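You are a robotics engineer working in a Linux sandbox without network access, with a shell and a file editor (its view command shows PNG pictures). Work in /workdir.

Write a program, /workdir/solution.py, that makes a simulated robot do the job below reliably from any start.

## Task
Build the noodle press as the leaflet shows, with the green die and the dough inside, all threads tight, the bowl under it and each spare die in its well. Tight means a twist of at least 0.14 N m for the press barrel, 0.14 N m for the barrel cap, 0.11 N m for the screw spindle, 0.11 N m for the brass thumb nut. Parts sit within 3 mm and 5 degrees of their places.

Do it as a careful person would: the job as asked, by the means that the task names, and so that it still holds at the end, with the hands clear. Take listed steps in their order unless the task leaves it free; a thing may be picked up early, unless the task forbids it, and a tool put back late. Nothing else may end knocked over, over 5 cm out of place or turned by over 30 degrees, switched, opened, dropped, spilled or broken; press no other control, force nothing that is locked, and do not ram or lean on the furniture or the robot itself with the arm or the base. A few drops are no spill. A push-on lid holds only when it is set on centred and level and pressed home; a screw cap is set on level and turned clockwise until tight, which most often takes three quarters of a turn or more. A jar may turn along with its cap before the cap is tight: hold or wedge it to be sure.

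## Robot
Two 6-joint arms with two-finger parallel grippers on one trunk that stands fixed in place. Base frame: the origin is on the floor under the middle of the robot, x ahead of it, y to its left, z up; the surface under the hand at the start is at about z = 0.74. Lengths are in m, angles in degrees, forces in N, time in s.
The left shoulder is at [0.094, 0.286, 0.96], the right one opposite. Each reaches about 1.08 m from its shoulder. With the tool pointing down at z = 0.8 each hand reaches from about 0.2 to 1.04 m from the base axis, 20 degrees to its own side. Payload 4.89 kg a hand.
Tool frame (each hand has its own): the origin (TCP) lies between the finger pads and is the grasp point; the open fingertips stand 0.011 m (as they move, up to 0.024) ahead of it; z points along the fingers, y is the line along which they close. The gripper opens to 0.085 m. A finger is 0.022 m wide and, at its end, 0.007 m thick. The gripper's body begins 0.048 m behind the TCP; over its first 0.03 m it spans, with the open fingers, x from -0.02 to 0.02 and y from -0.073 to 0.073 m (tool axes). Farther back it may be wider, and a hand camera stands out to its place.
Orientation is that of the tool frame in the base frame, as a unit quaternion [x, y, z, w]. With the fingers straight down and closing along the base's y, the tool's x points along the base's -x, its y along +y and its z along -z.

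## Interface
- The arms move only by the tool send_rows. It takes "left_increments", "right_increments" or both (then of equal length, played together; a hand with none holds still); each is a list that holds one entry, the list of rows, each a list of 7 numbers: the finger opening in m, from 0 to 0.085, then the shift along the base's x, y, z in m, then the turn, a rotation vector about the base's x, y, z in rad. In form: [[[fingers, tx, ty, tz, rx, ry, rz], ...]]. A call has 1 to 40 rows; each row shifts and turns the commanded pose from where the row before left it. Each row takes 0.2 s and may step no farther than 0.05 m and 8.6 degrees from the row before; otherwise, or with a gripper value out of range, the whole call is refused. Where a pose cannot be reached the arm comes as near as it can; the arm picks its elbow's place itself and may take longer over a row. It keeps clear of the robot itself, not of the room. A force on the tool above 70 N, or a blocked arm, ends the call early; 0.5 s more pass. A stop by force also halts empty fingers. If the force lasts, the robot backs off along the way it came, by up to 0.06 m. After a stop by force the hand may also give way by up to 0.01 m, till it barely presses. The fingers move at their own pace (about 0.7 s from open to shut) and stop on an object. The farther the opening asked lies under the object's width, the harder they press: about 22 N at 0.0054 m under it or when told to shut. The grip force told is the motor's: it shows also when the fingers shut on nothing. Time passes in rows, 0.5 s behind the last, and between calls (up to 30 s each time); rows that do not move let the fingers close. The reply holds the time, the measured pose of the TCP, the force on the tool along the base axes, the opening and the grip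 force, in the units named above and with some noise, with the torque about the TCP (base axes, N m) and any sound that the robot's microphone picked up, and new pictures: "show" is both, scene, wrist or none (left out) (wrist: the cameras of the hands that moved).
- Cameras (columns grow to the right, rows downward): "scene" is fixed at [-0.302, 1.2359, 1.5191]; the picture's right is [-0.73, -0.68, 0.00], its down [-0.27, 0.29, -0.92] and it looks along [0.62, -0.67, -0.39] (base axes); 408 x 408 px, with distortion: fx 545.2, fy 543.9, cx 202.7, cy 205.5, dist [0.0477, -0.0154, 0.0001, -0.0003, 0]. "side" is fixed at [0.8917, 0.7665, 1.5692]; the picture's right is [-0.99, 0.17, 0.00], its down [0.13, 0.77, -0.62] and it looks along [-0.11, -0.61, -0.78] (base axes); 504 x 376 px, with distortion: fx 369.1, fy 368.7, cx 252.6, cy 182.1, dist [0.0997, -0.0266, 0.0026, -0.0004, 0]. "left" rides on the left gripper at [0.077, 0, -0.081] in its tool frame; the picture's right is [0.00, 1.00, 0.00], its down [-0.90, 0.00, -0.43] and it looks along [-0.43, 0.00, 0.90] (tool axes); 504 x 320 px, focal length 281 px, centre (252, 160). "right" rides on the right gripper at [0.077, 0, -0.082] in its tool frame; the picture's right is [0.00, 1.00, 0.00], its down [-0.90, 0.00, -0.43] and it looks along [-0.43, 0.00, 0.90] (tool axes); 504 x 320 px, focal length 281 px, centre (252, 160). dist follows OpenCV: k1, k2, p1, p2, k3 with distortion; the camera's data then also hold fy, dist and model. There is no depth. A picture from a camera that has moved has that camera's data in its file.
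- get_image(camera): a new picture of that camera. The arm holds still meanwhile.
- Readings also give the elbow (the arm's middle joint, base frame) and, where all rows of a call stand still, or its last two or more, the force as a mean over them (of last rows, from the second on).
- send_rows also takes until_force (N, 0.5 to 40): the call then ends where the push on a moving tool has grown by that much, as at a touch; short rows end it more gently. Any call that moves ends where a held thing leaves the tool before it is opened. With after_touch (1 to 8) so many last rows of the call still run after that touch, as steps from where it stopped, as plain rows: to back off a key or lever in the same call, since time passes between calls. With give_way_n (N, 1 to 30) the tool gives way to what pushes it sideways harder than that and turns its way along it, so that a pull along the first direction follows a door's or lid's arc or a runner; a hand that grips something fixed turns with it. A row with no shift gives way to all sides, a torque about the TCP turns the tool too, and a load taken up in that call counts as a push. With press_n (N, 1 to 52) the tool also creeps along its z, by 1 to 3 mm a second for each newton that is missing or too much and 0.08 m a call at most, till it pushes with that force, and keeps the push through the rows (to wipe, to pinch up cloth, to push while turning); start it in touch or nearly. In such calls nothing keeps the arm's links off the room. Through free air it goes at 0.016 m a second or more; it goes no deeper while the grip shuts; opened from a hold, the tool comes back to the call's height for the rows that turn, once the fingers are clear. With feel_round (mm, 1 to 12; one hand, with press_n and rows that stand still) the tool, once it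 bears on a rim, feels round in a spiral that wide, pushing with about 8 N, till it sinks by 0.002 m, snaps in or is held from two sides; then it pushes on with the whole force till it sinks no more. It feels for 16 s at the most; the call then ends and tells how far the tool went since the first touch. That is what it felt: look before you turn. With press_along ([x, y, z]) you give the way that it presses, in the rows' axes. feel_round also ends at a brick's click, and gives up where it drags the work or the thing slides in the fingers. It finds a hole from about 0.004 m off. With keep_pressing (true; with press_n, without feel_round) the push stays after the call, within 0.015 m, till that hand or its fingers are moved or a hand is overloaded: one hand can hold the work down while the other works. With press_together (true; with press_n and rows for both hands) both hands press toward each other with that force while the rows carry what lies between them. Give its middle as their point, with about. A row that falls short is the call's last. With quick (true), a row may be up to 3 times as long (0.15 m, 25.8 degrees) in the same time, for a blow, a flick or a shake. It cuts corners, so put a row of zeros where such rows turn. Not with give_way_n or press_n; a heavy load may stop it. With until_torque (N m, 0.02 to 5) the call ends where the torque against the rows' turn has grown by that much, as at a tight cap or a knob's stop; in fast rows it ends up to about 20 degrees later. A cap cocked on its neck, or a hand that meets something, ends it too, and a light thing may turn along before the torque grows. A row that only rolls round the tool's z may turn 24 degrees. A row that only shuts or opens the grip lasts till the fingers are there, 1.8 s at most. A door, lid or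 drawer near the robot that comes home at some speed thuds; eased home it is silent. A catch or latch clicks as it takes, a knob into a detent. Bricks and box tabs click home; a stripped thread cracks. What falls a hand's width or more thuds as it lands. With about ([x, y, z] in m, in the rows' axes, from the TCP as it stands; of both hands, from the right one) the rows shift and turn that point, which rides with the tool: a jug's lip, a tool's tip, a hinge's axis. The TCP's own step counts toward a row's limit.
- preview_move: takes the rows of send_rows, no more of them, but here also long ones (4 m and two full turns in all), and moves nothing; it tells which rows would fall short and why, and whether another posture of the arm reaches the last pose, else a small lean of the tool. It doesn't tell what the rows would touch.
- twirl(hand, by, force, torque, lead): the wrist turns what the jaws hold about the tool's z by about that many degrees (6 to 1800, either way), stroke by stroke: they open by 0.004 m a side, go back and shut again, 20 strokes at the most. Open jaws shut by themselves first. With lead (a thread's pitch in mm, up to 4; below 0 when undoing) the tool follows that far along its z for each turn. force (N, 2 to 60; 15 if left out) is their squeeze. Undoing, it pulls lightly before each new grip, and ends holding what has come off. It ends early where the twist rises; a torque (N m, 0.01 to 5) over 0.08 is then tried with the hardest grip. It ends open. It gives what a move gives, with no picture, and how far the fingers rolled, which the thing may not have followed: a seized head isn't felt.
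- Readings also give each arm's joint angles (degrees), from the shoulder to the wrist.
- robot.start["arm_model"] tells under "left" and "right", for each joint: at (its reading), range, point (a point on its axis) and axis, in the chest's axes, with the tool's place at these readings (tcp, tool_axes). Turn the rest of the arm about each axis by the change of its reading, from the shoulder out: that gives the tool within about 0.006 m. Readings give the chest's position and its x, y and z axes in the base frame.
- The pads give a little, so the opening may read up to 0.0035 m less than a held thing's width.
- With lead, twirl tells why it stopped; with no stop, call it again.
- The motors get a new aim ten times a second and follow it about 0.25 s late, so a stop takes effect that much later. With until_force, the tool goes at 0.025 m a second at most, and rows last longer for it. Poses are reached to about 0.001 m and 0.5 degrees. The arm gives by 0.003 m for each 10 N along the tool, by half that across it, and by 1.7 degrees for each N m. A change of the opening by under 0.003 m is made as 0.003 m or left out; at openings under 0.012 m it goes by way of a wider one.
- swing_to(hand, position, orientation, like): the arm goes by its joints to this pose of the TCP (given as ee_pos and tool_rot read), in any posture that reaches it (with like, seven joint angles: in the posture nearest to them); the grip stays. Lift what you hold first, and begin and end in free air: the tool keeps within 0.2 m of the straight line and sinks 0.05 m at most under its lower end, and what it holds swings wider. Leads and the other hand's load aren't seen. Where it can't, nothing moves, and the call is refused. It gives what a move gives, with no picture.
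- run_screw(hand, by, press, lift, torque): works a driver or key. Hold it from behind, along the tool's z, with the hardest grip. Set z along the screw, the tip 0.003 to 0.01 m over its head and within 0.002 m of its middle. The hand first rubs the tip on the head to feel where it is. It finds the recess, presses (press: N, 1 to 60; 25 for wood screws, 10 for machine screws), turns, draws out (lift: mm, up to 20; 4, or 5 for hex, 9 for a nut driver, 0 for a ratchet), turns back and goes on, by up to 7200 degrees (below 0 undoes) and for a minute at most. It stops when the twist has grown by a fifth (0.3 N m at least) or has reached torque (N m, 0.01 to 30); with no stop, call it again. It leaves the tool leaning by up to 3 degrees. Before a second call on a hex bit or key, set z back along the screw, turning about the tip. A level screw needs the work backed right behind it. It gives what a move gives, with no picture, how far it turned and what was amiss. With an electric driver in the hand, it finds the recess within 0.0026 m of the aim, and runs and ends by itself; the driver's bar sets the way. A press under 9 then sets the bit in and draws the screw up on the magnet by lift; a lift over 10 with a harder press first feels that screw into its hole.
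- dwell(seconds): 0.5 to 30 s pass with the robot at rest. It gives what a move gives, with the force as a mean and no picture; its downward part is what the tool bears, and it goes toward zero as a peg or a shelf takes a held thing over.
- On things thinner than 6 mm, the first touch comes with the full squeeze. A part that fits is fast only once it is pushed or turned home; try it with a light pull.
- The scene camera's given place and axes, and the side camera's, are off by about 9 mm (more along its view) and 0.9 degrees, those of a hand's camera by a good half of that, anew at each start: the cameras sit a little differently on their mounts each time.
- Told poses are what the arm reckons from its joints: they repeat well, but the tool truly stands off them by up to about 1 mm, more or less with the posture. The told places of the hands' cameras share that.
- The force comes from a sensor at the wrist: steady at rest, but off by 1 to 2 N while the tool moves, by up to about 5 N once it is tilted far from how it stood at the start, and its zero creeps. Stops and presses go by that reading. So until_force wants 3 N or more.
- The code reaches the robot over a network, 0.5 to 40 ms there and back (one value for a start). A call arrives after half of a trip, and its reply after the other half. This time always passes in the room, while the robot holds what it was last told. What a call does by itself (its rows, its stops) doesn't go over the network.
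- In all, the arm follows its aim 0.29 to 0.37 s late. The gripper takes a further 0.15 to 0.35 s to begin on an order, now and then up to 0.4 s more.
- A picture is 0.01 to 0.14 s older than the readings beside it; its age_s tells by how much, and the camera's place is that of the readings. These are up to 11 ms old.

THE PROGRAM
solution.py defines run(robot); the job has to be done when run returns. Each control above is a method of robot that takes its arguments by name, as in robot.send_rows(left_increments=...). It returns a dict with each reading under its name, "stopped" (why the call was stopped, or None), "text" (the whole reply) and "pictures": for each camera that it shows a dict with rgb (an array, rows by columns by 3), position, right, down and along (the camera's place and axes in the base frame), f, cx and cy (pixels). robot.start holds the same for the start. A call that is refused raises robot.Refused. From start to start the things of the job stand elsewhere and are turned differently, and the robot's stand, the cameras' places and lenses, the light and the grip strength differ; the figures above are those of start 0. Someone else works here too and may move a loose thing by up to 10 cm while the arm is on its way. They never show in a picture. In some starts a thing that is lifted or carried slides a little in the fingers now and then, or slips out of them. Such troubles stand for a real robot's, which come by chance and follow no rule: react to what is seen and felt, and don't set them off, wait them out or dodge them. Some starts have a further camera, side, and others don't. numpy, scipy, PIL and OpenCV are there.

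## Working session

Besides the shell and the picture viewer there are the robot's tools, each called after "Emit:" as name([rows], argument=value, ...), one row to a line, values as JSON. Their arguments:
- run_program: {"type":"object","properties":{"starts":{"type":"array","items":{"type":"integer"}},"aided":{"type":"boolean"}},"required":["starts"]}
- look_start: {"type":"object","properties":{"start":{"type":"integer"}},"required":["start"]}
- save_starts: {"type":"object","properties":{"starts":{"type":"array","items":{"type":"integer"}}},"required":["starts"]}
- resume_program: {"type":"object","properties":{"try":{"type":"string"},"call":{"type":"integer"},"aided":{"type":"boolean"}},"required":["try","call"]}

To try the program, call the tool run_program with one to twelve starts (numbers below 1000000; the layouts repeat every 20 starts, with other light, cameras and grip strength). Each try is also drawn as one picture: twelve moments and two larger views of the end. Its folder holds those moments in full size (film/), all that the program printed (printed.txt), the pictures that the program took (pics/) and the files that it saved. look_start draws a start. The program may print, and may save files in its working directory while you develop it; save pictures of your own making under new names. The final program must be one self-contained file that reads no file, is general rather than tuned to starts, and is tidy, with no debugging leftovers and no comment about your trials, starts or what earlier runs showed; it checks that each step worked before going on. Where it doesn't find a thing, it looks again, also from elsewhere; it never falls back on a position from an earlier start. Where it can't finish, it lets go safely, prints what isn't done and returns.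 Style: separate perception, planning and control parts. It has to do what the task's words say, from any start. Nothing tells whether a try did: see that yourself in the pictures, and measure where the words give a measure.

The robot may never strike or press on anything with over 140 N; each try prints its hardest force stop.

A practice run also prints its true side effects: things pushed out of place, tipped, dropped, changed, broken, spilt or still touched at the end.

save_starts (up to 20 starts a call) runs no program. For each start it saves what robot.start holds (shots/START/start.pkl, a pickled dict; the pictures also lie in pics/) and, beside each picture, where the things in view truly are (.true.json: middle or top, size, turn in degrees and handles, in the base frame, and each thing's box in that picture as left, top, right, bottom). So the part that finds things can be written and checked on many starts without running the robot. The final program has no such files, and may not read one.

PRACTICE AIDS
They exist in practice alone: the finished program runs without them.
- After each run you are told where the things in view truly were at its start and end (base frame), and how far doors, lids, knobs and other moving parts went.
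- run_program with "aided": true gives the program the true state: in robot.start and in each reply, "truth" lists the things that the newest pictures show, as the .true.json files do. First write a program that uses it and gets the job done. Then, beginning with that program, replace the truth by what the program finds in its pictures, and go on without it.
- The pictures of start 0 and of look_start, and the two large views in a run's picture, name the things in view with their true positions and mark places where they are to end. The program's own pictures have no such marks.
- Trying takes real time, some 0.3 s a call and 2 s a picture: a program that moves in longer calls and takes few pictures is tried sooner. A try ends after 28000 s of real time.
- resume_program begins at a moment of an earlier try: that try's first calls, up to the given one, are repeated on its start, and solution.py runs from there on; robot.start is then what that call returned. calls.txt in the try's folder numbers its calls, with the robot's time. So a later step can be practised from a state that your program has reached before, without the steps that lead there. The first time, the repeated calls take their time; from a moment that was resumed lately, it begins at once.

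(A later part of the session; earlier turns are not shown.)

Emit:
run_program(starts=[140,141,142,143,144,145,146,147,148,149], aided=true)

```text
start 140: the program ran to its end; ended at 1643 s after 703 calls; force stops 0; side effects: none; picture: runs/028_start140/film.png
truly, at the start (base frame, m): noodle press stand middle [0.796, 0.075, 0.79], turned -93.0 degrees; enamel bowl middle [0.629, 0.3, 0.762], turned 79.0 degrees; green noodle die middle [0.876, -0.244, 0.746], turned -134.0 degrees; white noodle die middle [0.888, -0.166, 0.746], turned -67.0 degrees; orange noodle die middle [0.794, -0.318, 0.746], turned 126.0 degrees; blue noodle die middle [0.584, -0.095, 0.746], turned 77.0 degrees; rice dough middle [0.892, 0.263, 0.761], turned 29.0 degrees; brass piston middle [0.954, 0.395, 0.754], turned 16.0 degrees; red hand wheel middle [0.61, -0.263, 0.746], turned -163.0 degrees; press barrel middle [0.984, 0.213, 0.767], turned 138.0 degrees; barrel cap middle [0.756, 0.519, 0.754], turned 171.0 degrees; screw spindle middle [0.829, -0.416, 0.752], turned -52.0 degrees; brass thumb nut middle [0.594, 0.075, 0.749], turned 170.0 degrees; spindle holder middle [0.685, -0.14, 0.755], turned -90.0 degrees; green saucer middle [0.82, 0.4, 0.743], turned -90.0 degrees
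truly, at the end (base frame, m): noodle press stand middle [0.796, 0.075, 0.79], turned -93.0 degrees; enamel bowl middle [0.799, 0.11, 0.782], turned 106.0 degrees; green noodle die middle [0.798, 0.109, 0.843], turned -137.0 degrees; white noodle die middle [0.731, -0.02, 0.762], turned -69.0 degrees; orange noodle die middle [0.79, -0.024, 0.762], turned -162.0 degrees; blue noodle die middle [0.85, -0.025, 0.762], turned 43.0 degrees; rice dough middle [0.798, 0.112, 0.87], turned 24.0 degrees; brass piston middle [0.798, 0.11, 0.905], turned 12.0 degrees; red hand wheel middle [0.61, -0.263, 0.746], turned -163.0 degrees; press barrel middle [0.798, 0.11, 0.875], turned -3.0 degrees; barrel cap middle [0.798, 0.11, 0.923], turned -14.0 degrees; screw spindle middle [0.829, -0.416, 0.752], turned -52.0 degrees; brass thumb nut middle [0.594, 0.075, 0.749], turned 170.0 degrees
Trouble: the spindle is nowhere to be seen
Trouble: the spindle is nowhere to be seen
Trouble: the spindle is nowhere to be seen
Trouble: the spindle is nowhere to be seen
Trouble: the spindle is nowhere to be seen
Trouble: the spindle is nowhere to be seen
Trouble: the spindle is nowhere to be seen
Trouble: the spindle is nowhere to be seen
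Giving up: the trouble persists
Not done: spindle, wheel, thumb nut
calls 703 s 1578

start 141: the program ran to its end; ended at 1320 s after 405 calls; force stops 0; side effects: none; picture: runs/028_start141/film.png
truly, at the start (base frame, m): noodle press stand middle [0.675, 0.059, 0.79], turned -89.0 degrees; enamel bowl middle [0.469, 0.354, 0.762], turned -32.0 degrees; green noodle die middle [0.85, 0.006, 0.746], turned 102.0 degrees; white noodle die middle [0.467, 0.045, 0.746], turned 79.0 degrees; orange noodle die middle [0.477, -0.068, 0.746], turned 121.0 degrees; blue noodle die middle [0.618, -0.228, 0.746], turned -34.0 degrees; rice dough middle [0.801, 0.236, 0.761], turned -177.0 degrees; brass piston middle [0.513, 0.116, 0.754], turned 2.0 degrees; red hand wheel middle [0.489, -0.37, 0.746], turned -1.0 degrees; press barrel middle [0.82, 0.339, 0.767], turned -147.0 degrees; barrel cap middle [0.377, 0.075, 0.754], turned -69.0 degrees; screw spindle middle [0.342, -0.126, 0.752], turned 101.0 degrees; brass thumb nut middle [0.675, -0.328, 0.749], turned 18.0 degrees; spindle holder middle [0.535, -0.19, 0.755], turned -90.0 degrees; green saucer middle [0.67, 0.35, 0.743], turned -90.0 degrees
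truly, at the end (base frame, m): noodle press stand middle [0.675, 0.06, 0.79], turned -89.0 degrees; enamel bowl middle [0.675, 0.095, 0.782], turned -18.0 degrees; green noodle die middle [0.675, 0.095, 0.843], turned 105.0 degrees; white noodle die middle [0.617, -0.039, 0.762], turned 125.0 degrees; orange noodle die middle [0.677, -0.039, 0.762], turned 153.0 degrees; blue noodle die middle [0.737, -0.037, 0.762], turned -33.0 degrees; rice dough middle [0.675, 0.096, 0.87], turned -179.0 degrees; brass piston middle [0.675, 0.095, 0.905], turned 1.0 degrees; red hand wheel middle [0.674, 0.095, 0.994], turned 151.0 degrees; press barrel middle [0.674, 0.095, 0.875], turned 62.0 degrees; barrel cap middle [0.674, 0.095, 0.923], turned -71.0 degrees; screw spindle middle [0.674, 0.095, 0.967], turned -124.0 degrees; brass thumb nut middle [0.674, 0.095, 1.009], turned 21.0 degrees
Trouble: the spindle is not fast in its place
The noodle press is built.
calls 405 s 1583

start 142: the program ran to its end; ended at 1288 s after 403 calls; force stops 0; side effects: none; picture: runs/028_start142/film.png
truly, at the start (base frame, m): noodle press stand middle [0.834, 0.029, 0.79], turned -91.0 degrees; enamel bowl middle [0.695, 0.422, 0.762], turned 3.0 degrees; green noodle die middle [0.831, -0.162, 0.746], turned 155.0 degrees; white noodle die middle [0.663, -0.088, 0.746], turned -147.0 degrees; orange noodle die middle [0.812, -0.272, 0.746], turned -112.0 degrees; blue noodle die middle [0.763, -0.392, 0.746], turned -149.0 degrees; rice dough middle [1.01, 0.155, 0.761], turned -169.0 degrees; brass piston middle [0.87, 0.238, 0.754], turned 57.0 degrees; red hand wheel middle [0.661, -0.294, 0.746], turned 102.0 degrees; press barrel middle [0.574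, 0.139, 0.767], turned 136.0 degrees; barrel cap middle [0.821, 0.488, 0.754], turned 55.0 degrees; screw spindle middle [0.641, -0.413, 0.752], turned -20.0 degrees; brass thumb nut middle [0.905, -0.192, 0.749], turned 145.0 degrees; spindle holder middle [0.685, -0.19, 0.755], turned -90.0 degrees; green saucer middle [0.82, 0.35, 0.743], turned -90.0 degrees; leaflet middle [1.056, -0.12, 0.873], turned -91.0 degrees
truly, at the end (base frame, m): noodle press stand middle [0.825, 0.03, 0.79], turned -92.0 degrees; enamel bowl middle [0.828, 0.065, 0.782], turned -55.0 degrees; green noodle die middle [0.826, 0.065, 0.843], turned 154.0 degrees; white noodle die middle [0.763, -0.066, 0.762], turned -149.0 degrees; orange noodle die middle [0.822, -0.067, 0.762], turned -54.0 degrees; blue noodle die middle [0.882, -0.07, 0.762], turned -150.0 degrees; rice dough middle [0.827, 0.065, 0.87], turned -171.0 degrees; brass piston middle [0.826, 0.066, 0.905], turned 52.0 degrees; red hand wheel middle [0.826, 0.065, 0.994], turned -6.0 degrees; press barrel middle [0.826, 0.065, 0.875], turned -17.0 degrees; barrel cap middle [0.826, 0.065, 0.923], turned 51.0 degrees; screw spindle middle [0.826, 0.065, 0.967], turned -4.0 degrees; brass thumb nut middle [0.826, 0.065, 1.009], turned 155.0 degrees
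Trouble: the fingers missed the thumb nut
The noodle press is built.
calls 403 s 1452

start 143: the program ran to its end; ended at 1173 s after 364 calls; force stops 0; side effects: none; picture: runs/028_start143/film.png
truly, at the start (base frame, m): noodle press stand middle [0.669, -0.092, 0.79], turned -91.0 degrees; enamel bowl middle [0.338, 0.084, 0.762], turned -38.0 degrees; green noodle die middle [0.77, -0.452, 0.746], turned 59.0 degrees; white noodle die middle [0.486, -0.216, 0.746], turned 88.0 degrees; orange noodle die middle [0.862, -0.013, 0.746], turned 1.0 degrees; blue noodle die middle [0.687, -0.434, 0.746], turned 133.0 degrees; rice dough middle [0.588, 0.216, 0.761], turned -52.0 degrees; brass piston middle [0.466, 0.334, 0.754], turned -1.0 degrees; red hand wheel middle [0.389, -0.466, 0.746], turned -179.0 degrees; press barrel middle [0.751, 0.144, 0.767], turned 99.0 degrees; barrel cap middle [0.499, -0.109, 0.754], turned 4.0 degrees; screw spindle middle [0.349, -0.208, 0.752], turned -156.0 degrees; brass thumb nut middle [0.707, -0.288, 0.749], turned -51.0 degrees; spindle holder middle [0.535, -0.29, 0.755], turned -90.0 degrees; green saucer middle [0.67, 0.25, 0.743], turned -90.0 degrees
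truly, at the end (base frame, m): noodle press stand middle [0.668, -0.092, 0.79], turned -91.0 degrees; enamel bowl middle [0.669, -0.057, 0.782], turned 20.0 degrees; green noodle die middle [0.669, -0.056, 0.843], turned 63.0 degrees; white noodle die middle [0.607, -0.189, 0.762], turned 117.0 degrees; orange noodle die middle [0.667, -0.191, 0.762], turned 47.0 degrees; blue noodle die middle [0.727, -0.191, 0.762], turned 136.0 degrees; rice dough middle [0.67, -0.056, 0.87], turned -51.0 degrees; brass piston middle [0.669, -0.057, 0.905], turned -3.0 degrees; red hand wheel middle [0.669, -0.057, 0.994], turned -74.0 degrees; press barrel middle [0.669, -0.057, 0.875], turned 167.0 degrees; barrel cap middle [0.669, -0.057, 0.923], turned 3.0 degrees; screw spindle middle [0.669, -0.057, 0.967], turned -168.0 degrees; brass thumb nut middle [0.669, -0.057, 1.009], turned -53.0 degrees; spindle holder middle [0.535, -0.29, 0.755], turned -90.0 degrees
Trouble: the fingers missed the blue die
Trouble: the spindle slid in the fingers
The noodle press is built.
calls 364 s 1363

start 144: the program ran to its end; ended at 1643 s after 707 calls; force stops 0; side effects: none; picture: runs/028_start144/film.png
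truly, at the start (base frame, m): noodle press stand middle [0.717, -0.123, 0.79], turned 179.0 degrees; enamel bowl middle [0.485, 0.181, 0.762], turned 75.0 degrees; green noodle die middle [0.828, -0.39, 0.746], turned -63.0 degrees; white noodle die middle [0.717, -0.425, 0.746], turned 127.0 degrees; orange noodle die middle [0.63, -0.455, 0.746], turned -177.0 degrees; blue noodle die middle [0.522, -0.066, 0.746], turned -36.0 degrees; rice dough middle [0.49, 0.297, 0.761], turned -136.0 degrees; brass piston middle [0.708, 0.328, 0.754], turned -120.0 degrees; red hand wheel middle [0.438, -0.236, 0.746], turned -14.0 degrees; press barrel middle [0.785, 0.094, 0.767], turned -104.0 degrees; barrel cap middle [0.567, 0.048, 0.754], turned 57.0 degrees; screw spindle middle [0.766, -0.299, 0.752], turned -78.0 degrees; brass thumb nut middle [0.662, -0.319, 0.749], turned -30.0 degrees; spindle holder middle [0.585, -0.29, 0.755], turned -90.0 degrees; green saucer middle [0.72, 0.25, 0.743], turned -90.0 degrees
truly, at the end (base frame, m): noodle press stand middle [0.717, -0.123, 0.79], turned 179.0 degrees; enamel bowl middle [0.751, -0.124, 0.782], turned 75.0 degrees; green noodle die middle [0.752, -0.124, 0.843], turned -64.0 degrees; white noodle die middle [0.62, -0.062, 0.762], turned -139.0 degrees; orange noodle die middle [0.619, -0.121, 0.762], turned -178.0 degrees; blue noodle die middle [0.618, -0.181, 0.762], turned -39.0 degrees; rice dough middle [0.753, -0.124, 0.87], turned -135.0 degrees; brass piston middle [0.752, -0.123, 0.905], turned -122.0 degrees; red hand wheel middle [0.438, -0.236, 0.746], turned -14.0 degrees; press barrel middle [0.752, -0.123, 0.875], turned 165.0 degrees; barrel cap middle [0.752, -0.123, 0.923], turned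 54.0 degrees; screw spindle middle [0.585, -0.29, 0.791], turned 0.0 degrees; brass thumb nut middle [0.662, -0.32, 0.749], turned -27.0 degrees
Trouble: the fingers missed the blue die
Trouble: the white die left the fingers
Trouble: the cap left the fingers
Trouble: the spindle left the fingers
Trouble: the spindle is nowhere to be seen
Trouble: the spindle is nowhere to be seen
Trouble: the spindle is nowhere to be seen
Trouble: the spindle is nowhere to be seen
Trouble: the spindle is nowhere to be seen
Trouble: the spindle is nowhere to be seen
Trouble: the spindle is nowhere to be seen
Giving up: the trouble persists
Not done: spindle, wheel, thumb nut
calls 707 s 1590

start 145: the program ran to its end; ended at 1151 s after 347 calls; force stops 0; side effects: none; picture: runs/028_start145/film.png
truly, at the start (base frame, m): noodle press stand middle [0.762, 0.089, 0.79], turned -91.0 degrees; enamel bowl middle [0.522, 0.167, 0.762], turned -105.0 degrees; green noodle die middle [0.462, -0.242, 0.746], turned -166.0 degrees; white noodle die middle [0.869, -0.199, 0.746], turned 22.0 degrees; orange noodle die middle [0.781, -0.272, 0.746], turned -23.0 degrees; blue noodle die middle [0.681, -0.424, 0.746], turned -55.0 degrees; rice dough middle [0.926, 0.065, 0.761], turned -113.0 degrees; brass piston middle [0.694, 0.35, 0.754], turned -13.0 degrees; red hand wheel middle [0.567, 0.007, 0.746], turned -20.0 degrees; press barrel middle [0.78, 0.456, 0.767], turned -45.0 degrees; barrel cap middle [0.928, 0.251, 0.754], turned 18.0 degrees; screw spindle middle [0.792, -0.113, 0.752], turned -57.0 degrees; brass thumb nut middle [0.781, -0.2, 0.749], turned 15.0 degrees; spindle holder middle [0.635, -0.19, 0.755], turned -90.0 degrees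; green saucer middle [0.77, 0.35, 0.743], turned -90.0 degrees
truly, at the end (base frame, m): noodle press stand middle [0.762, 0.09, 0.79], turned -91.0 degrees; enamel bowl middle [0.763, 0.125, 0.782], turned -65.0 degrees; green noodle die middle [0.762, 0.125, 0.843], turned -167.0 degrees; white noodle die middle [0.7, -0.008, 0.762], turned 20.0 degrees; orange noodle die middle [0.761, -0.008, 0.762], turned 36.0 degrees; blue noodle die middle [0.82, -0.009, 0.762], turned -55.0 degrees; rice dough middle [0.762, 0.125, 0.87], turned -120.0 degrees; brass piston middle [0.762, 0.125, 0.905], turned -15.0 degrees; red hand wheel middle [0.762, 0.125, 0.994], turned 88.0 degrees; press barrel middle [0.762, 0.125, 0.875], turned -166.0 degrees; barrel cap middle [0.762, 0.125, 0.923], turned 17.0 degrees; screw spindle middle [0.762, 0.125, 0.967], turned -3.0 degrees; brass thumb nut middle [0.762, 0.125, 1.009], turned 13.0 degrees
The noodle press is built.
calls 347 s 1397

start 146: the program ran to its end; ended at 1117 s after 342 calls; force stops 0; side effects: none; picture: runs/028_start146/film.png
truly, at the start (base frame, m): noodle press stand middle [0.723, -0.017, 0.79], turned -89.0 degrees; enamel bowl middle [0.609, 0.193, 0.762], turned -89.0 degrees; green noodle die middle [0.891, 0.0, 0.746], turned -117.0 degrees; white noodle die middle [0.837, -0.222, 0.746], turned -112.0 degrees; orange noodle die middle [0.71, -0.218, 0.746], turned 143.0 degrees; blue noodle die middle [0.551, 0.047, 0.746], turned -30.0 degrees; rice dough middle [0.466, 0.095, 0.761], turned -69.0 degrees; brass piston middle [0.589, 0.317, 0.754], turned -157.0 degrees; red hand wheel middle [0.49, -0.392, 0.746], turned 63.0 degrees; press barrel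 middle [0.871, 0.172, 0.767], turned -94.0 degrees; barrel cap middle [0.422, 0.194, 0.754], turned -168.0 degrees; screw spindle middle [0.468, -0.151, 0.752], turned -67.0 degrees; brass thumb nut middle [0.572, -0.129, 0.749], turned 37.0 degrees; spindle holder middle [0.585, -0.24, 0.755], turned -90.0 degrees; green saucer middle [0.72, 0.3, 0.743], turned -90.0 degrees; leaflet middle [0.99, -0.28, 0.873], turned -92.0 degrees
truly, at the end (base frame, m): noodle press stand middle [0.723, -0.017, 0.79], turned -89.0 degrees; enamel bowl middle [0.722, 0.017, 0.782], turned -45.0 degrees; green noodle die middle [0.722, 0.017, 0.843], turned -116.0 degrees; white noodle die middle [0.664, -0.116, 0.762], turned -111.0 degrees; orange noodle die middle [0.724, -0.116, 0.762], turned -156.0 degrees; blue noodle die middle [0.784, -0.114, 0.762], turned -74.0 degrees; rice dough middle [0.722, 0.018, 0.87], turned -68.0 degrees; brass piston middle [0.722, 0.017, 0.905], turned -164.0 degrees; red hand wheel middle [0.722, 0.017, 0.994], turned 106.0 degrees; press barrel middle [0.722, 0.018, 0.875], turned 166.0 degrees; barrel cap middle [0.722, 0.018, 0.923], turned -171.0 degrees; screw spindle middle [0.722, 0.018, 0.967], turned -166.0 degrees; brass thumb nut middle [0.722, 0.018, 1.009], turned 38.0 degrees
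The noodle press is built.
calls 342 s 1324

start 147: the program ran to its end; ended at 1194 s after 369 calls; force stops 0; side effects: none; picture: runs/028_start147/film.png
truly, at the start (base frame, m): noodle press stand middle [0.697, -0.061, 0.79], turned 14.0 degrees; enamel bowl middle [0.562, 0.152, 0.762], turned -89.0 degrees; green noodle die middle [0.773, -0.375, 0.746], turned -51.0 degrees; white noodle die middle [0.531, -0.229, 0.746], turned -17.0 degrees; orange noodle die middle [0.432, -0.222, 0.746], turned -138.0 degrees; blue noodle die middle [0.731, -0.277, 0.746], turned -44.0 degrees; rice dough middle [1.004, 0.099, 0.761], turned 97.0 degrees; brass piston middle [0.453, 0.082, 0.754], turned -141.0 degrees; red hand wheel middle [0.597, -0.441, 0.746], turned 179.0 degrees; press barrel middle [0.904, 0.36, 0.767], turned 5.0 degrees; barrel cap middle [0.53, 0.329, 0.754], turned -108.0 degrees; screw spindle middle [0.834, -0.285, 0.752], turned 146.0 degrees; brass thumb nut middle [0.706, -0.373, 0.749], turned -81.0 degrees; green saucer middle [0.77, 0.25, 0.743], turned -90.0 degrees; spindle holder middle [0.635, -0.29, 0.755], turned -90.0 degrees
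truly, at the end (base frame, m): noodle press stand middle [0.697, -0.061, 0.79], turned 14.0 degrees; enamel bowl middle [0.662, -0.069, 0.782], turned -83.0 degrees; green noodle die middle [0.663, -0.069, 0.843], turned -53.0 degrees; white noodle die middle [0.806, -0.095, 0.762], turned -17.0 degrees; orange noodle die middle [0.791, -0.037, 0.762], turned -138.0 degrees; blue noodle die middle [0.777, 0.021, 0.762], turned -45.0 degrees; rice dough middle [0.661, -0.069, 0.87], turned 93.0 degrees; brass piston middle [0.663, -0.069, 0.905], turned -133.0 degrees; red hand wheel middle [0.662, -0.069, 0.994], turned -76.0 degrees; press barrel middle [0.663, -0.069, 0.875], turned 13.0 degrees; barrel cap middle [0.663, -0.069, 0.923], turned -113.0 degrees; screw spindle middle [0.663, -0.069, 0.967], turned -165.0 degrees; brass thumb nut middle [0.663, -0.069, 1.009], turned -82.0 degrees
Trouble: the bowl slid in the fingers
The noodle press is built.
calls 369 s 1431

start 148: the program ran to its end; ended at 1197 s after 349 calls; force stops 0; side effects: none; picture: runs/028_start148/film.png
truly, at the start (base frame, m): noodle press stand middle [0.78, 0.002, 0.79], turned -91.0 degrees; enamel bowl middle [0.604, 0.391, 0.762], turned -108.0 degrees; green noodle die middle [0.786, -0.441, 0.746], turned -177.0 degrees; white noodle die middle [0.752, -0.208, 0.746], turned 161.0 degrees; orange noodle die middle [0.618, -0.075, 0.746], turned 26.0 degrees; blue noodle die middle [0.861, -0.365, 0.746], turned 158.0 degrees; rice dough middle [0.762, 0.4, 0.761], turned 101.0 degrees; brass piston middle [0.995, 0.196, 0.754], turned 173.0 degrees; red hand wheel middle [0.605, -0.451, 0.746], turned 137.0 degrees; press barrel middle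 [0.539, 0.035, 0.767], turned -112.0 degrees; barrel cap middle [0.665, 0.211, 0.754], turned -54.0 degrees; screw spindle middle [0.515, -0.102, 0.752], turned -74.0 degrees; brass thumb nut middle [0.828, -0.276, 0.749], turned 74.0 degrees; spindle holder middle [0.635, -0.24, 0.755], turned -90.0 degrees; green saucer middle [0.77, 0.3, 0.743], turned -90.0 degrees; leaflet middle [1.034, -0.262, 0.873], turned -97.0 degrees
truly, at the end (base frame, m): noodle press stand middle [0.78, 0.003, 0.79], turned -91.0 degrees; enamel bowl middle [0.782, 0.038, 0.782], turned -80.0 degrees; green noodle die middle [0.781, 0.037, 0.843], turned -179.0 degrees; white noodle die middle [0.718, -0.094, 0.762], turned 160.0 degrees; orange noodle die middle [0.777, -0.096, 0.762], turned 70.0 degrees; blue noodle die middle [0.837, -0.097, 0.762], turned 157.0 degrees; rice dough middle [0.781, 0.039, 0.87], turned 97.0 degrees; brass piston middle [0.781, 0.037, 0.905], turned 164.0 degrees; red hand wheel middle [0.78, 0.038, 0.994], turned -106.0 degrees; press barrel middle [0.78, 0.038, 0.875], turned 164.0 degrees; barrel cap middle [0.78, 0.038, 0.923], turned -58.0 degrees; screw spindle middle [0.78, 0.038, 0.967], turned -18.0 degrees; brass thumb nut middle [0.78, 0.038, 1.009], turned 74.0 degrees
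The noodle press is built.
calls 349 s 1487

start 149: the program ran to its end; ended at 1234 s after 374 calls; force stops 0; side effects: none; picture: runs/028_start149/film.png
truly, at the start (base frame, m): noodle press stand middle [0.787, -0.122, 0.79], turned -91.0 degrees; enamel bowl middle [0.67, 0.22, 0.762], turned -90.0 degrees; green noodle die middle [0.702, -0.336, 0.746], turned -109.0 degrees; white noodle die middle [0.624, -0.315, 0.746], turned -101.0 degrees; orange noodle die middle [0.854, -0.35, 0.746], turned 85.0 degrees; blue noodle die middle [0.574, 0.032, 0.746], turned 90.0 degrees; rice dough middle [0.641, 0.037, 0.761], turned 17.0 degrees; brass piston middle [0.551, 0.304, 0.754], turned -173.0 degrees; red hand wheel middle [0.625, -0.457, 0.746], turned 55.0 degrees; press barrel middle [0.958, 0.085, 0.767], turned 145.0 degrees; barrel cap middle [0.551, 0.186, 0.754], turned 105.0 degrees; screw spindle middle [0.575, -0.112, 0.752], turned -28.0 degrees; brass thumb nut middle [0.648, -0.072, 0.749], turned 79.0 degrees; spindle holder middle [0.635, -0.24, 0.755], turned -90.0 degrees; green saucer middle [0.77, 0.3, 0.743], turned -90.0 degrees
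truly, at the end (base frame, m): noodle press stand middle [0.787, -0.122, 0.79], turned -91.0 degrees; enamel bowl middle [0.788, -0.086, 0.782], turned -137.0 degrees; green noodle die middle [0.787, -0.087, 0.843], turned -110.0 degrees; white noodle die middle [0.725, -0.219, 0.762], turned -101.0 degrees; orange noodle die middle [0.785, -0.219, 0.762], turned 139.0 degrees; blue noodle die middle [0.845, -0.22, 0.762], turned 41.0 degrees; rice dough middle [0.788, -0.087, 0.87], turned 17.0 degrees; brass piston middle [0.788, -0.086, 0.905], turned -164.0 degrees; red hand wheel middle [0.787, -0.087, 0.994], turned 163.0 degrees; press barrel middle [0.787, -0.087, 0.875], turned 29.0 degrees; barrel cap middle [0.787, -0.087, 0.923], turned 101.0 degrees; screw spindle middle [0.787, -0.087, 0.967], turned -21.0 degrees; brass thumb nut middle [0.787, -0.087, 1.009], turned 78.0 degrees
Trouble: the blue die left the fingers
Trouble: the left arm has no clear way
Trouble: the wheel left the fingers
Trouble: the wheel left the fingers
The noodle press is built.
calls 374 s 1395
```

```bash
cd /workdir && wc -l src/*.py && ls runs | tail -15
```

```text
    14 src/00_header.py
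    98 src/10_geometry.py
   171 src/20_shapes.py
   138 src/25_catalogue.py
   151 src/30_view.py
   220 src/35_fit.py
   156 src/40_search.py
    58 src/50_kinematics.py
   157 src/55_room.py
   244 src/60_plan.py
    62 src/65_leaflet.py
   174 src/70_arm.py
   191 src/75_lookout.py
   174 src/80_fitter.py
   120 src/85_fitting.py
    64 src/90_job.py
  2192 total
023_start139
024_start135
025_start135
026_start135
027_start135
028_start140
028_start141
028_start142
028_start143
028_start144
028_start145
028_start146
028_start147
028_start148
028_start149
```

```bash
cd /workdir && cat src/00_header.py src/10_geometry.py src/20_shapes.py src/25_catalogue.py
```

```text
"""Builds the noodle press in the order of its leaflet.

The file has five parts: models (geometry, shapes, the catalogue of things), perception, planning, control,
and the job, which strings them together and checks every step.
"""
import contextlib
import itertools
from dataclasses import dataclass
from functools import cached_property, lru_cache

import cv2
import numpy as np
from scipy.spatial.transform import Rotation

# ----------------------------------------------------------------------------
# Geometry: poses are 4 x 4 matrices, lengths are metres
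# ----------------------------------------------------------------------------
MM = 0.001
UP = np.array([0.0, 0.0, 1.0])
TOOL_DOWN = np.diag([-1.0, 1.0, -1.0])


def unit(v):
    v = np.asarray(v, float)
    return v / np.maximum(np.linalg.norm(v, axis=-1, keepdims=True), 1e-12)


def turn(axis, degrees):
    """The rotation about an axis, given as 'x', 'y', 'z' or as a vector."""
    if isinstance(axis, str):
        axis = np.eye(3)['xyz'.index(axis)]
    return Rotation.from_rotvec(unit(axis) * np.radians(degrees)).as_matrix()


def pose(position=(0, 0, 0), rotation=None):
    result = np.eye(4)
    result[:3, 3] = position
    if rotation is not None:
        result[:3, :3] = rotation
    return result


def twist(step):
    """The pose for a shift and a rotation vector."""
    return pose(step[:3], Rotation.from_rotvec(step[3:]).as_matrix())


def inverse(a):
    return pose(-a[:3, :3].T @ a[:3, 3], a[:3, :3].T)


def apply(a, points):
    return np.asarray(points) @ a[:3, :3].T + a[:3, 3]


def shifted(a, shift):
    return pose(a[:3, 3] + shift, a[:3, :3])


def raised(a, height):
    return shifted(a, height * UP)


def rotation_between(a, b):
    """The rotation vector, in base axes, that turns pose a into pose b."""
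    return Rotation.from_matrix(b[:3, :3] @ a[:3, :3].T).as_rotvec()


def angle_between(u, v):
    return np.degrees(np.arccos(np.clip(unit(u) @ unit(v), -1, 1)))


def bearing(v):
    return np.degrees(np.arctan2(v[1], v[0]))


def heading(degrees):
    return turn('z', degrees)[:, 0]


def wrap(degrees, period=360.0):
    return (degrees + period / 2) % period - period / 2


def level_distance(a, b):
    return float(np.linalg.norm(a[:2, 3] - b[:2, 3]))


def separation(a, b):
    """How far apart two poses are, with a degree counted as a millimetre."""
    return max(np.linalg.norm(a[:3, 3] - b[:3, 3]), np.degrees(np.linalg.norm(rotation_between(a, b))) * MM)


def lattice(*ranges):
    return np.stack(np.meshgrid(*ranges, indexing='ij'), axis=-1).reshape(-1, len(ranges))


def steps(reach, step):
    """Evenly spaced values from -reach to reach, with zero among them."""
    count = int(np.ceil(reach / step - 1e-6))
    return np.linspace(-reach, reach, 2 * count + 1)


def turned_about(a, point, rotation):
    return pose(point + rotation @ (a[:3, 3] - point), rotation @ a[:3, :3])


def tool_axes(yaw, lean=0.0):
    """Fingers down, the camera looking toward the bearing yaw, the fingertips leaning that way by lean."""
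    return turn('z', yaw) @ turn('y', -lean) @ TOOL_DOWN


# ----------------------------------------------------------------------------
# Shapes: solids and their visible edges, given in millimetres
# ----------------------------------------------------------------------------
def ray_span(starts, end, low, high):
    """The fractions of the way from each start to end at which a ray enters and leaves a box."""
    way = np.where(np.abs(end - starts) < 1e-9, 1e-9, end - starts)
    near, far = (low - starts) / way, (high - starts) / way
    enter = np.maximum(np.minimum(near, far).max(axis=1), 1.5 * MM / np.linalg.norm(way, axis=1))
    return enter, np.minimum(np.maximum(near, far).min(axis=1), 1.0)


class Turned:
    """A solid of revolution about an upright axis; its profile is a polygon of (radius, height)."""
    CELL = 0.25 * MM
    BORDER = 80

    def __init__(self, profile, at=(0, 0)):
        self.profile = np.array(profile, float) * MM
        self.at = np.array([*at, 0.0]) * MM
        radius, top = self.profile.max(axis=0)
        self.low = self.at + [-radius, -radius, self.profile[:, 1].min()]
        self.high = self.at + [radius, radius, top]
        cells = np.round(self.profile / self.CELL).astype(np.int32) + [0, self.BORDER]
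        section = np.zeros(cells.max(0)[::-1] + self.BORDER, np.uint8)
        cv2.fillPoly(section, [cells], 1)
        outside, inside = (cv2.distanceTransform(mask, cv2.DIST_L2, 5) for mask in (1 - section, section))
        self.field = (outside - inside) * self.CELL

    def distance(self, points):
        points = points - self.at
        column = np.hypot(points[..., 0], points[..., 1]) / self.CELL
        row = points[..., 2] / self.CELL + self.BORDER
        near_column = np.minimum(np.round(column), self.field.shape[1] - 1).astype(int)
        near_row = np.clip(np.round(row), 0, self.field.shape[0] - 1).astype(int)
        beyond = np.maximum(np.hypot(column - near_column, row - near_row) - 1, 0)
        return self.field[near_row, near_column] + beyond * self.CELL

    def hides(self, points, eye):
        enter, leave = ray_span(points, eye, self.low, self.high)
        hidden = enter < leave
        if hidden.any():
            fractions = np.linspace(enter[hidden], leave[hidden], 40)[..., None]
            hidden[hidden] = (self.distance(points[hidden] + fractions * (eye - points[hidden])) < 0).any(axis=0)
        return hidden

    def hulls(self):
        """Point sets whose convex hulls together cover the solid's outline."""
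        circle = np.array([heading(a) for a in range(0, 360, 15)])
        rings = [self.at + radius * circle + height * UP for radius, height in self.profile]
        pairs = zip(rings, rings[1:], self.profile[:, 1], self.profile[1:, 1])
        return [np.vstack([lower, upper]) for lower, upper, z0, z1 in pairs if z1 > z0]


class Block:
    """A box between two corners, in a frame that may be turned."""

    def __init__(self, low, high, rotation=None):
        self.low, self.high = np.array(low, float) * MM, np.array(high, float) * MM
        self.rotation = np.eye(3) if rotation is None else rotation

    def distance(self, points):
        beyond = np.abs(points @ self.rotation - (self.low + self.high) / 2) - (self.high - self.low) / 2
        return np.linalg.norm(np.maximum(beyond, 0), axis=-1) + np.minimum(beyond.max(axis=-1), 0)

    def hides(self, points, eye):
        enter, leave = ray_span(points @ self.rotation, eye @ self.rotation, self.low, self.high)
        return enter < leave

    def hulls(self):
        return [np.array(list(itertools.product(*zip(self.low, self.high)))) @ self.rotation.T]


class Circle:
    """A level circular edge."""

    def __init__(self, radius, height, weight=1.0, at=(0, 0)):
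        self.weight = weight
        angles = np.linspace(0, 2 * np.pi, int(np.clip(radius * 3.5, 28, 110)), endpoint=False)
        outward = np.c_[np.cos(angles), np.sin(angles), np.zeros_like(angles)]
        self.points = (outward * radius + [*at, height]) * MM
        self.tangents = np.cross(UP, outward)

    def sample(self, eye):
        return self.points, self.tangents


class Brow(Circle):
    """A rounded rim, which shows an edge only on its far side."""

    def sample(self, eye):
        far = self.points[:, :2] @ unit(eye[:2]) < 0
        return self.points[far], self.tangents[far]


class Line:
    """A straight edge."""

    def __init__(self, start, end, weight=1.0):
        self.weight = weight
        start, end = np.array(start, float), np.array(end, float)
        count = int(np.clip(np.linalg.norm(end - start) / 1.8, 5, 36))
        self.points = (start + np.outer((np.arange(count) + 0.7) / (count + 0.4), end - start)) * MM
        self.tangents = np.tile(unit(end - start), (count, 1))

    def sample(self, eye):
        return self.points, self.tangents


class Flank:
    """The two outlines of a cylinder or cone about z, between two (radius, height) pairs."""

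    def __init__(self, lower, upper, weight=1.0):
        self.weight = weight
        self.lower, self.upper = np.array(lower, float) * MM, np.array(upper, float) * MM
        count = int(np.clip((upper[1] - lower[1]) / 1.6, 4, 30))
        self.stations = self.lower + np.outer((np.arange(count) + 0.5) / count, self.upper - self.lower)

    def sample(self, eye):
        slope = (self.upper[0] - self.lower[0]) / (self.upper[1] - self.lower[1])
        cosine = (self.lower[0] + slope * (eye[2] - self.lower[1])) / max(np.hypot(eye[0], eye[1]), 1e-6)
        if abs(cosine) > 0.9:
            return np.zeros((0, 3)), np.zeros((0, 3))
        points, tangents = [], []
        for side in (-1, 1):
            outward = heading(bearing(eye) + side * np.degrees(np.arccos(cosine)))
            points.append(np.outer(self.stations[:, 0], outward) + np.outer(self.stations[:, 1], UP))
            tangents.append(np.tile(unit(slope * outward + UP), (len(self.stations), 1)))
        return np.vstack(points), np.vstack(tangents)


def rectangle(low, high, height, weight=1.0, corner=0.0):
    """The four edges of a level rectangle, without its rounded corners."""
    (x0, y0), (x1, y1) = low, high
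    return ([Line((x0 + corner, y, height), (x1 - corner, y, height), weight) for y in (y0, y1)]
            + [Line((x, y0 + corner, height), (x, y1 - corner, height), weight) for x in (x0, x1)])


class Shape:
    """Solids, which take up room and hide what lies behind them, and the edges that show in a picture."""

    def __init__(self, solids, edges=()):
        self.solids, self.edges = solids, edges
        self.hulls = [hull for solid in solids for hull in solid.hulls()]
        self.corners = np.vstack(self.hulls)
        self.middle = (self.corners.min(0) + self.corners.max(0)) / 2
        self.radius = np.linalg.norm(self.corners - self.middle, axis=1).max()

    @cached_property
    def filling(self):
        """A lattice of points inside the solids."""
        low, high = self.corners.min(0), self.corners.max(0)
        spacing = max(1.5 * MM, self.radius / 28)
        points = lattice(*(np.arange(a + 0.5 * MM, b, spacing) for a, b in zip(low, high)))
        return points[self.distance(points) < 0]

    def distance(self, points):
        return np.min([solid.distance(points) for solid in self.solids], axis=0)

    def hides(self, points, eye):
        return np.any([solid.hides(points, eye) for solid in self.solids], axis=0)

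    def visible_edges(self, eye):
        """Points, tangents and weights of the edges as seen from eye, all in the shape's frame."""
        samples = [edge.sample(eye) for edge in self.edges]
        points, tangents = (np.vstack(column) for column in zip(*samples))
        weights = np.concatenate([np.full(len(s[0]), edge.weight) for s, edge in zip(samples, self.edges)])
        seen = ~self.hides(points + 0.4 * MM * UP, eye)
        seen[~seen] = ~self.hides(points[~seen] + 0.7 * MM * unit(points[~seen] * [1, 1, 0]), eye)
        return points[seen], tangents[seen], weights[seen]


# ----------------------------------------------------------------------------
# The catalogue: the things on the table, each in a frame with its foot at z = 0
# ----------------------------------------------------------------------------
@dataclass(eq=False)
class Thing:
    name: str
    shape: Shape
    colours: tuple
    period: float = 0.0     # the turn about z that brings it onto itself; 0 for a round thing
    width: float = 0.0      # between the fingers
    tips: float = 0.0       # height of the fingertips' ends when it is held from above
    waists: tuple = ()      # the width and the height, in millimetres, of each band that the fingers can take
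    lying: tuple = ()       # tilt of its axis and height of its origin when it lies on its side
    flips: bool = False     # whether it can also rest upside down, and differs then
    squash: float = 0.0     # how far the fingers may press into a soft thing
    mark: Shape = None      # the part that shows its colours, where that is not the whole

    def __post_init__(self):
        self.mark = self.mark or self.shape

    @property
    def height(self):
        return self.shape.corners[:, 2].max()

    @property
    def postures(self):
        return ('upright',) + ('lying',) * bool(self.lying) + ('flipped',) * self.flips

    def middle(self, place):
        return apply(place, self.shape.middle)


def die(name, colour):
    shape = Shape([Turned([(0, 0), (21, 0), (21, 11), (20, 12), (0, 12)])],
                  [Circle(20.6, 11.4), Circle(20.7, 0.6, 0.4), Flank((21, 1), (21, 11))])
    return Thing(name, shape, (colour,), width=42 * MM, tips=6 * MM, waists=((42, 9),), lying=(90, 21 * MM))


def spoke_edges(angle):
    return [Line(turn('z', angle) @ [15, side, 9.5], turn('z', angle) @ [35, side, 9.5], 0.6) for side in (-3.6, 3.6)]


COLLAR_AT = (-35, 0)
WELLS_AT = {'orange die': (98, 0), 'blue die': (98, 60), 'white die': (98, -60)}

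STAND = Thing('stand', Shape(
    [Block((-135, -95, 0), (135, 95, 20)), Block((-115, -30, 80), (45, 30, 86)),
     Block((-115, -30, 20), (-109, 30, 80)), Block((39, -30, 20), (45, 30, 80)),
     Turned([(18, 86), (24.3, 86), (24.3, 100), (21.5, 100), (21.5, 97), (18, 97)], COLLAR_AT),
     Block((-77.5, 36, 20), (-70.5, 43, 34)), Block((0.5, 36, 20), (7.5, 43, 34))],
    [*rectangle((-135, -95), (135, 95), 20, corner=12), *rectangle((-115, -30), (45, 30), 86),
     Circle(24.3, 100, at=COLLAR_AT), Circle(18, 97, 0.5, COLLAR_AT),
     *(Circle(22, 20, 0.7, at) for at in WELLS_AT.values())]), ('brown', 'red', 'orange'), period=360)
LEAFLET = Thing('leaflet', Shape(
    [Block((-210, 0, 0), (210, 3, 304), turn('x', -29.2)), Block((-210, 0, 0), (210, 193, 3)),
     Block((-210, 187, -32), (210, 190, 236), turn('x', 9.6))],
    [Line((-205, 0, 1), (0, 0, 1)), Line((0, 0, 1), (205, 0, 1)), Line((-205, 148, 265), (205, 148, 265), 0.3),
     *(Line((x, 2, 4), (x, 100, 179)) for x in (-210, 210))]), ('pale',), period=360)
HOLDER = Thing('spindle holder', Shape(
    [Block((-35, -35, 0), (35, 35, 30))],
    [*rectangle((-35, -35), (35, 35), 30, 0.5, corner=6), Circle(6.8, 30, 2.0)]), ('dark',), period=90,
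    mark=Shape([Turned([(0, 28), (6.5, 28), (6.5, 30), (0, 30)])]))
SAUCER = Thing('saucer', Shape([Turned([(0, 0), (37.5, 0), (37.5, 6), (0, 6)])], [Circle(37.5, 4)]), ('mint',))

GREEN_DIE, ORANGE_DIE = die('green die', 'green'), die('orange die', 'orange')
BLUE_DIE, WHITE_DIE = die('blue die', 'blue'), die('white die', 'pale')
BOWL = Thing('bowl', Shape(
    [Turned([(0, 0), (47.6, 0), (55.5, 43), (54, 44), (52.6, 43), (45.5, 3), (0, 3)])],
    [Circle(55.5, 42.4), Circle(52.7, 43), Circle(47.6, 0.6, 0.3), Flank((48.5, 3), (54.5, 39), 0.5)]),
    ('pale',), width=4 * MM)
BARREL = Thing('barrel', Shape(
    [Turned([(26, 0), (29.8, 0), (29.8, 24), (21.8, 24), (21.8, 92), (18.7, 92), (18.7, 20), (26, 20)])],
    [Circle(29.2, 0), Circle(29.3, 24), Circle(26.2, 0, 0.5), Circle(18.6, 91.6), Circle(21.7, 91.7),
     Flank((29.8, 1), (29.8, 23)), Flank((21.8, 26), (21.8, 90), 1.5)]),
    ('pale',), width=44 * MM, tips=62 * MM, waists=((44, 50),), lying=(96.8, 32.4 * MM), flips=True)
DOUGH = Thing('dough', Shape(
    [Turned([(0, 0), (14, 0), (17.2, 4), (17.2, 38), (14, 42), (0, 42)])],
    [Brow(16.2, 40.3, 1.5), Circle(16.2, 1.7, 0.4), Flank((17.2, 5), (17.2, 37))]),
    ('pale',), width=34.5 * MM, tips=27 * MM, waists=((34.5, 24),), lying=(90, 17.2 * MM), squash=2.8 * MM)
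PISTON = Thing('piston', Shape(
    [Turned([(0, 0), (18.4, 0), (18.4, 12), (7, 12), (7, 28), (0, 28)])],
    [Circle(18.3, 11.7), Circle(6.6, 27.7), Circle(18.3, 0.4, 0.4), Flank((18.3, 1), (18.3, 11)),
     Flank((7, 13), (7, 27))]),
    ('brass',), width=14 * MM, tips=17 * MM, waists=((14, 23), (36.8, 7)), lying=(90, 18.4 * MM))
CAP = Thing('cap', Shape(
    [Turned([(24, 0), (28.8, 0), (28.8, 18), (12.1, 18), (12.1, 28), (7.8, 28), (6, 26), (6, 14), (24, 14)])],
    [Circle(28.4, 17.9), Circle(12.1, 27.9), Circle(6, 26.5), Circle(28.5, 0.3, 0.3), Circle(24, 0, 0.5),
     Flank((28.7, 1), (28.7, 17)), Flank((12.1, 19), (12.1, 27), 0.5)]),
    ('pale',), width=57.5 * MM, tips=4 * MM, waists=((57.5, 12),), lying=(90, 28.8 * MM), flips=True)
SPINDLE = Thing('spindle', Shape(
    [Turned([(0, 0), (5.4, 0), (5.4, 54), (13.8, 54), (13.8, 66.5), (6.5, 66.5), (6.5, 78), (3.8, 78), (3.8, 92),
             (0, 92)])],
    [Circle(13.2, 54.2), Circle(13.2, 66.4), Circle(4.5, 0.3), Circle(2.5, 91.6, 0.5), Flank((5.2, 3), (5.2, 52)),
     Flank((13.6, 55), (13.6, 65.5), 2.0), Flank((3.8, 80), (3.8, 90))]),
    ('pale',), width=27.5 * MM, tips=53 * MM, waists=((27.5, 60),), lying=(82, 5.5 * MM))
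WHEEL = Thing('wheel', Shape(
    [Turned([(36.5, 0), (45, 0), (45, 9), (43, 12), (38.5, 12), (36.5, 9)]),
     Turned([(0, 0), (13.2, 0), (13.2, 12), (0, 12)]),
     Block((-37, -3.5, 2), (37, 3.5, 9.5)), Block((-3.5, -37, 2), (3.5, 37, 9.5))],
    [Circle(45, 8.5, 0.6), Circle(13.2, 11.8), *rectangle((-5.8, -5.8), (5.8, 5.8), 11.8, 2.0),
     *(edge for angle in range(0, 360, 90) for edge in spoke_edges(angle))]),
    ('red',), period=90, width=32.5 * MM, tips=2 * MM)
NUT = Thing('thumb nut', Shape(
    [Turned([(0, 0), (8.2, 0), (8.2, 6), (12.9, 6), (12.9, 17), (12, 18), (0, 18)])],
    [Circle(12.3, 17.5), Circle(12.7, 6, 0.6), Circle(8.2, 0, 0.3), Flank((12.8, 7), (12.8, 17))]),
    ('brass',), width=25.5 * MM, tips=7 * MM, waists=((25.5, 13),), lying=(90, 12.9 * MM), flips=True)

SPARE_DIES = (ORANGE_DIE, BLUE_DIE, WHITE_DIE)
LIE_AT_FIRST = (BARREL, SPINDLE)
LOOSE_THINGS = (BOWL, WHEEL, SAUCER, BARREL, CAP, GREEN_DIE, *SPARE_DIES, DOUGH, SPINDLE, PISTON, NUT, HOLDER)

FULLY_OPEN = 0.085
CAMERA_AT = np.array([0.077, 0.0, -0.081])
CAMERA_ALONG = unit([-0.43, 0.0, 0.90])


def fingertip_reach(opening):
    """How far the fingertips stand ahead of the TCP: the fingers swing on links as they close."""
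    return float(np.sqrt(0.057 ** 2 - (opening / 2 - 0.0053) ** 2) - 0.0325)


def finger_pieces(opening):
    """A finger's pad, its back and its links: half their width along x and their outline in y and z, in millimetres."""
    half, tip = opening / 2 / MM, fingertip_reach(opening) / MM
    knuckle = (62 + half * 0.2, -64 - half * 0.5)
    return [(11, [(half, tip), (half + 7, tip), (half + 7, tip - 38), (half, tip - 38)]),
            (8, [(half + 7, tip - 2), (half + 13, tip - 9), (half + 14, tip - 38), (half + 7, tip - 38)]),
            (19, [(half + 2, tip - 39), (half + 28, tip - 42), (half + 28, tip - 54), (half + 2, tip - 52)]),
            (19, [(half + 2, tip - 45), (half + 14, tip - 45), (20, -84), (6, -84)]),
            (14, [(half + 18, tip - 50), (half + 30, tip - 45), knuckle, (knuckle[0] - 12, knuckle[1] - 8)])]


def finger_hulls(opening):
    """Convex pieces of both fingers in the tool frame, as corner points."""
    return [np.array([(x, side * y, z) for x in (-depth, depth) for y, z in outline]) * MM
            for side in (-1, 1) for depth, outline in finger_pieces(opening)]
```

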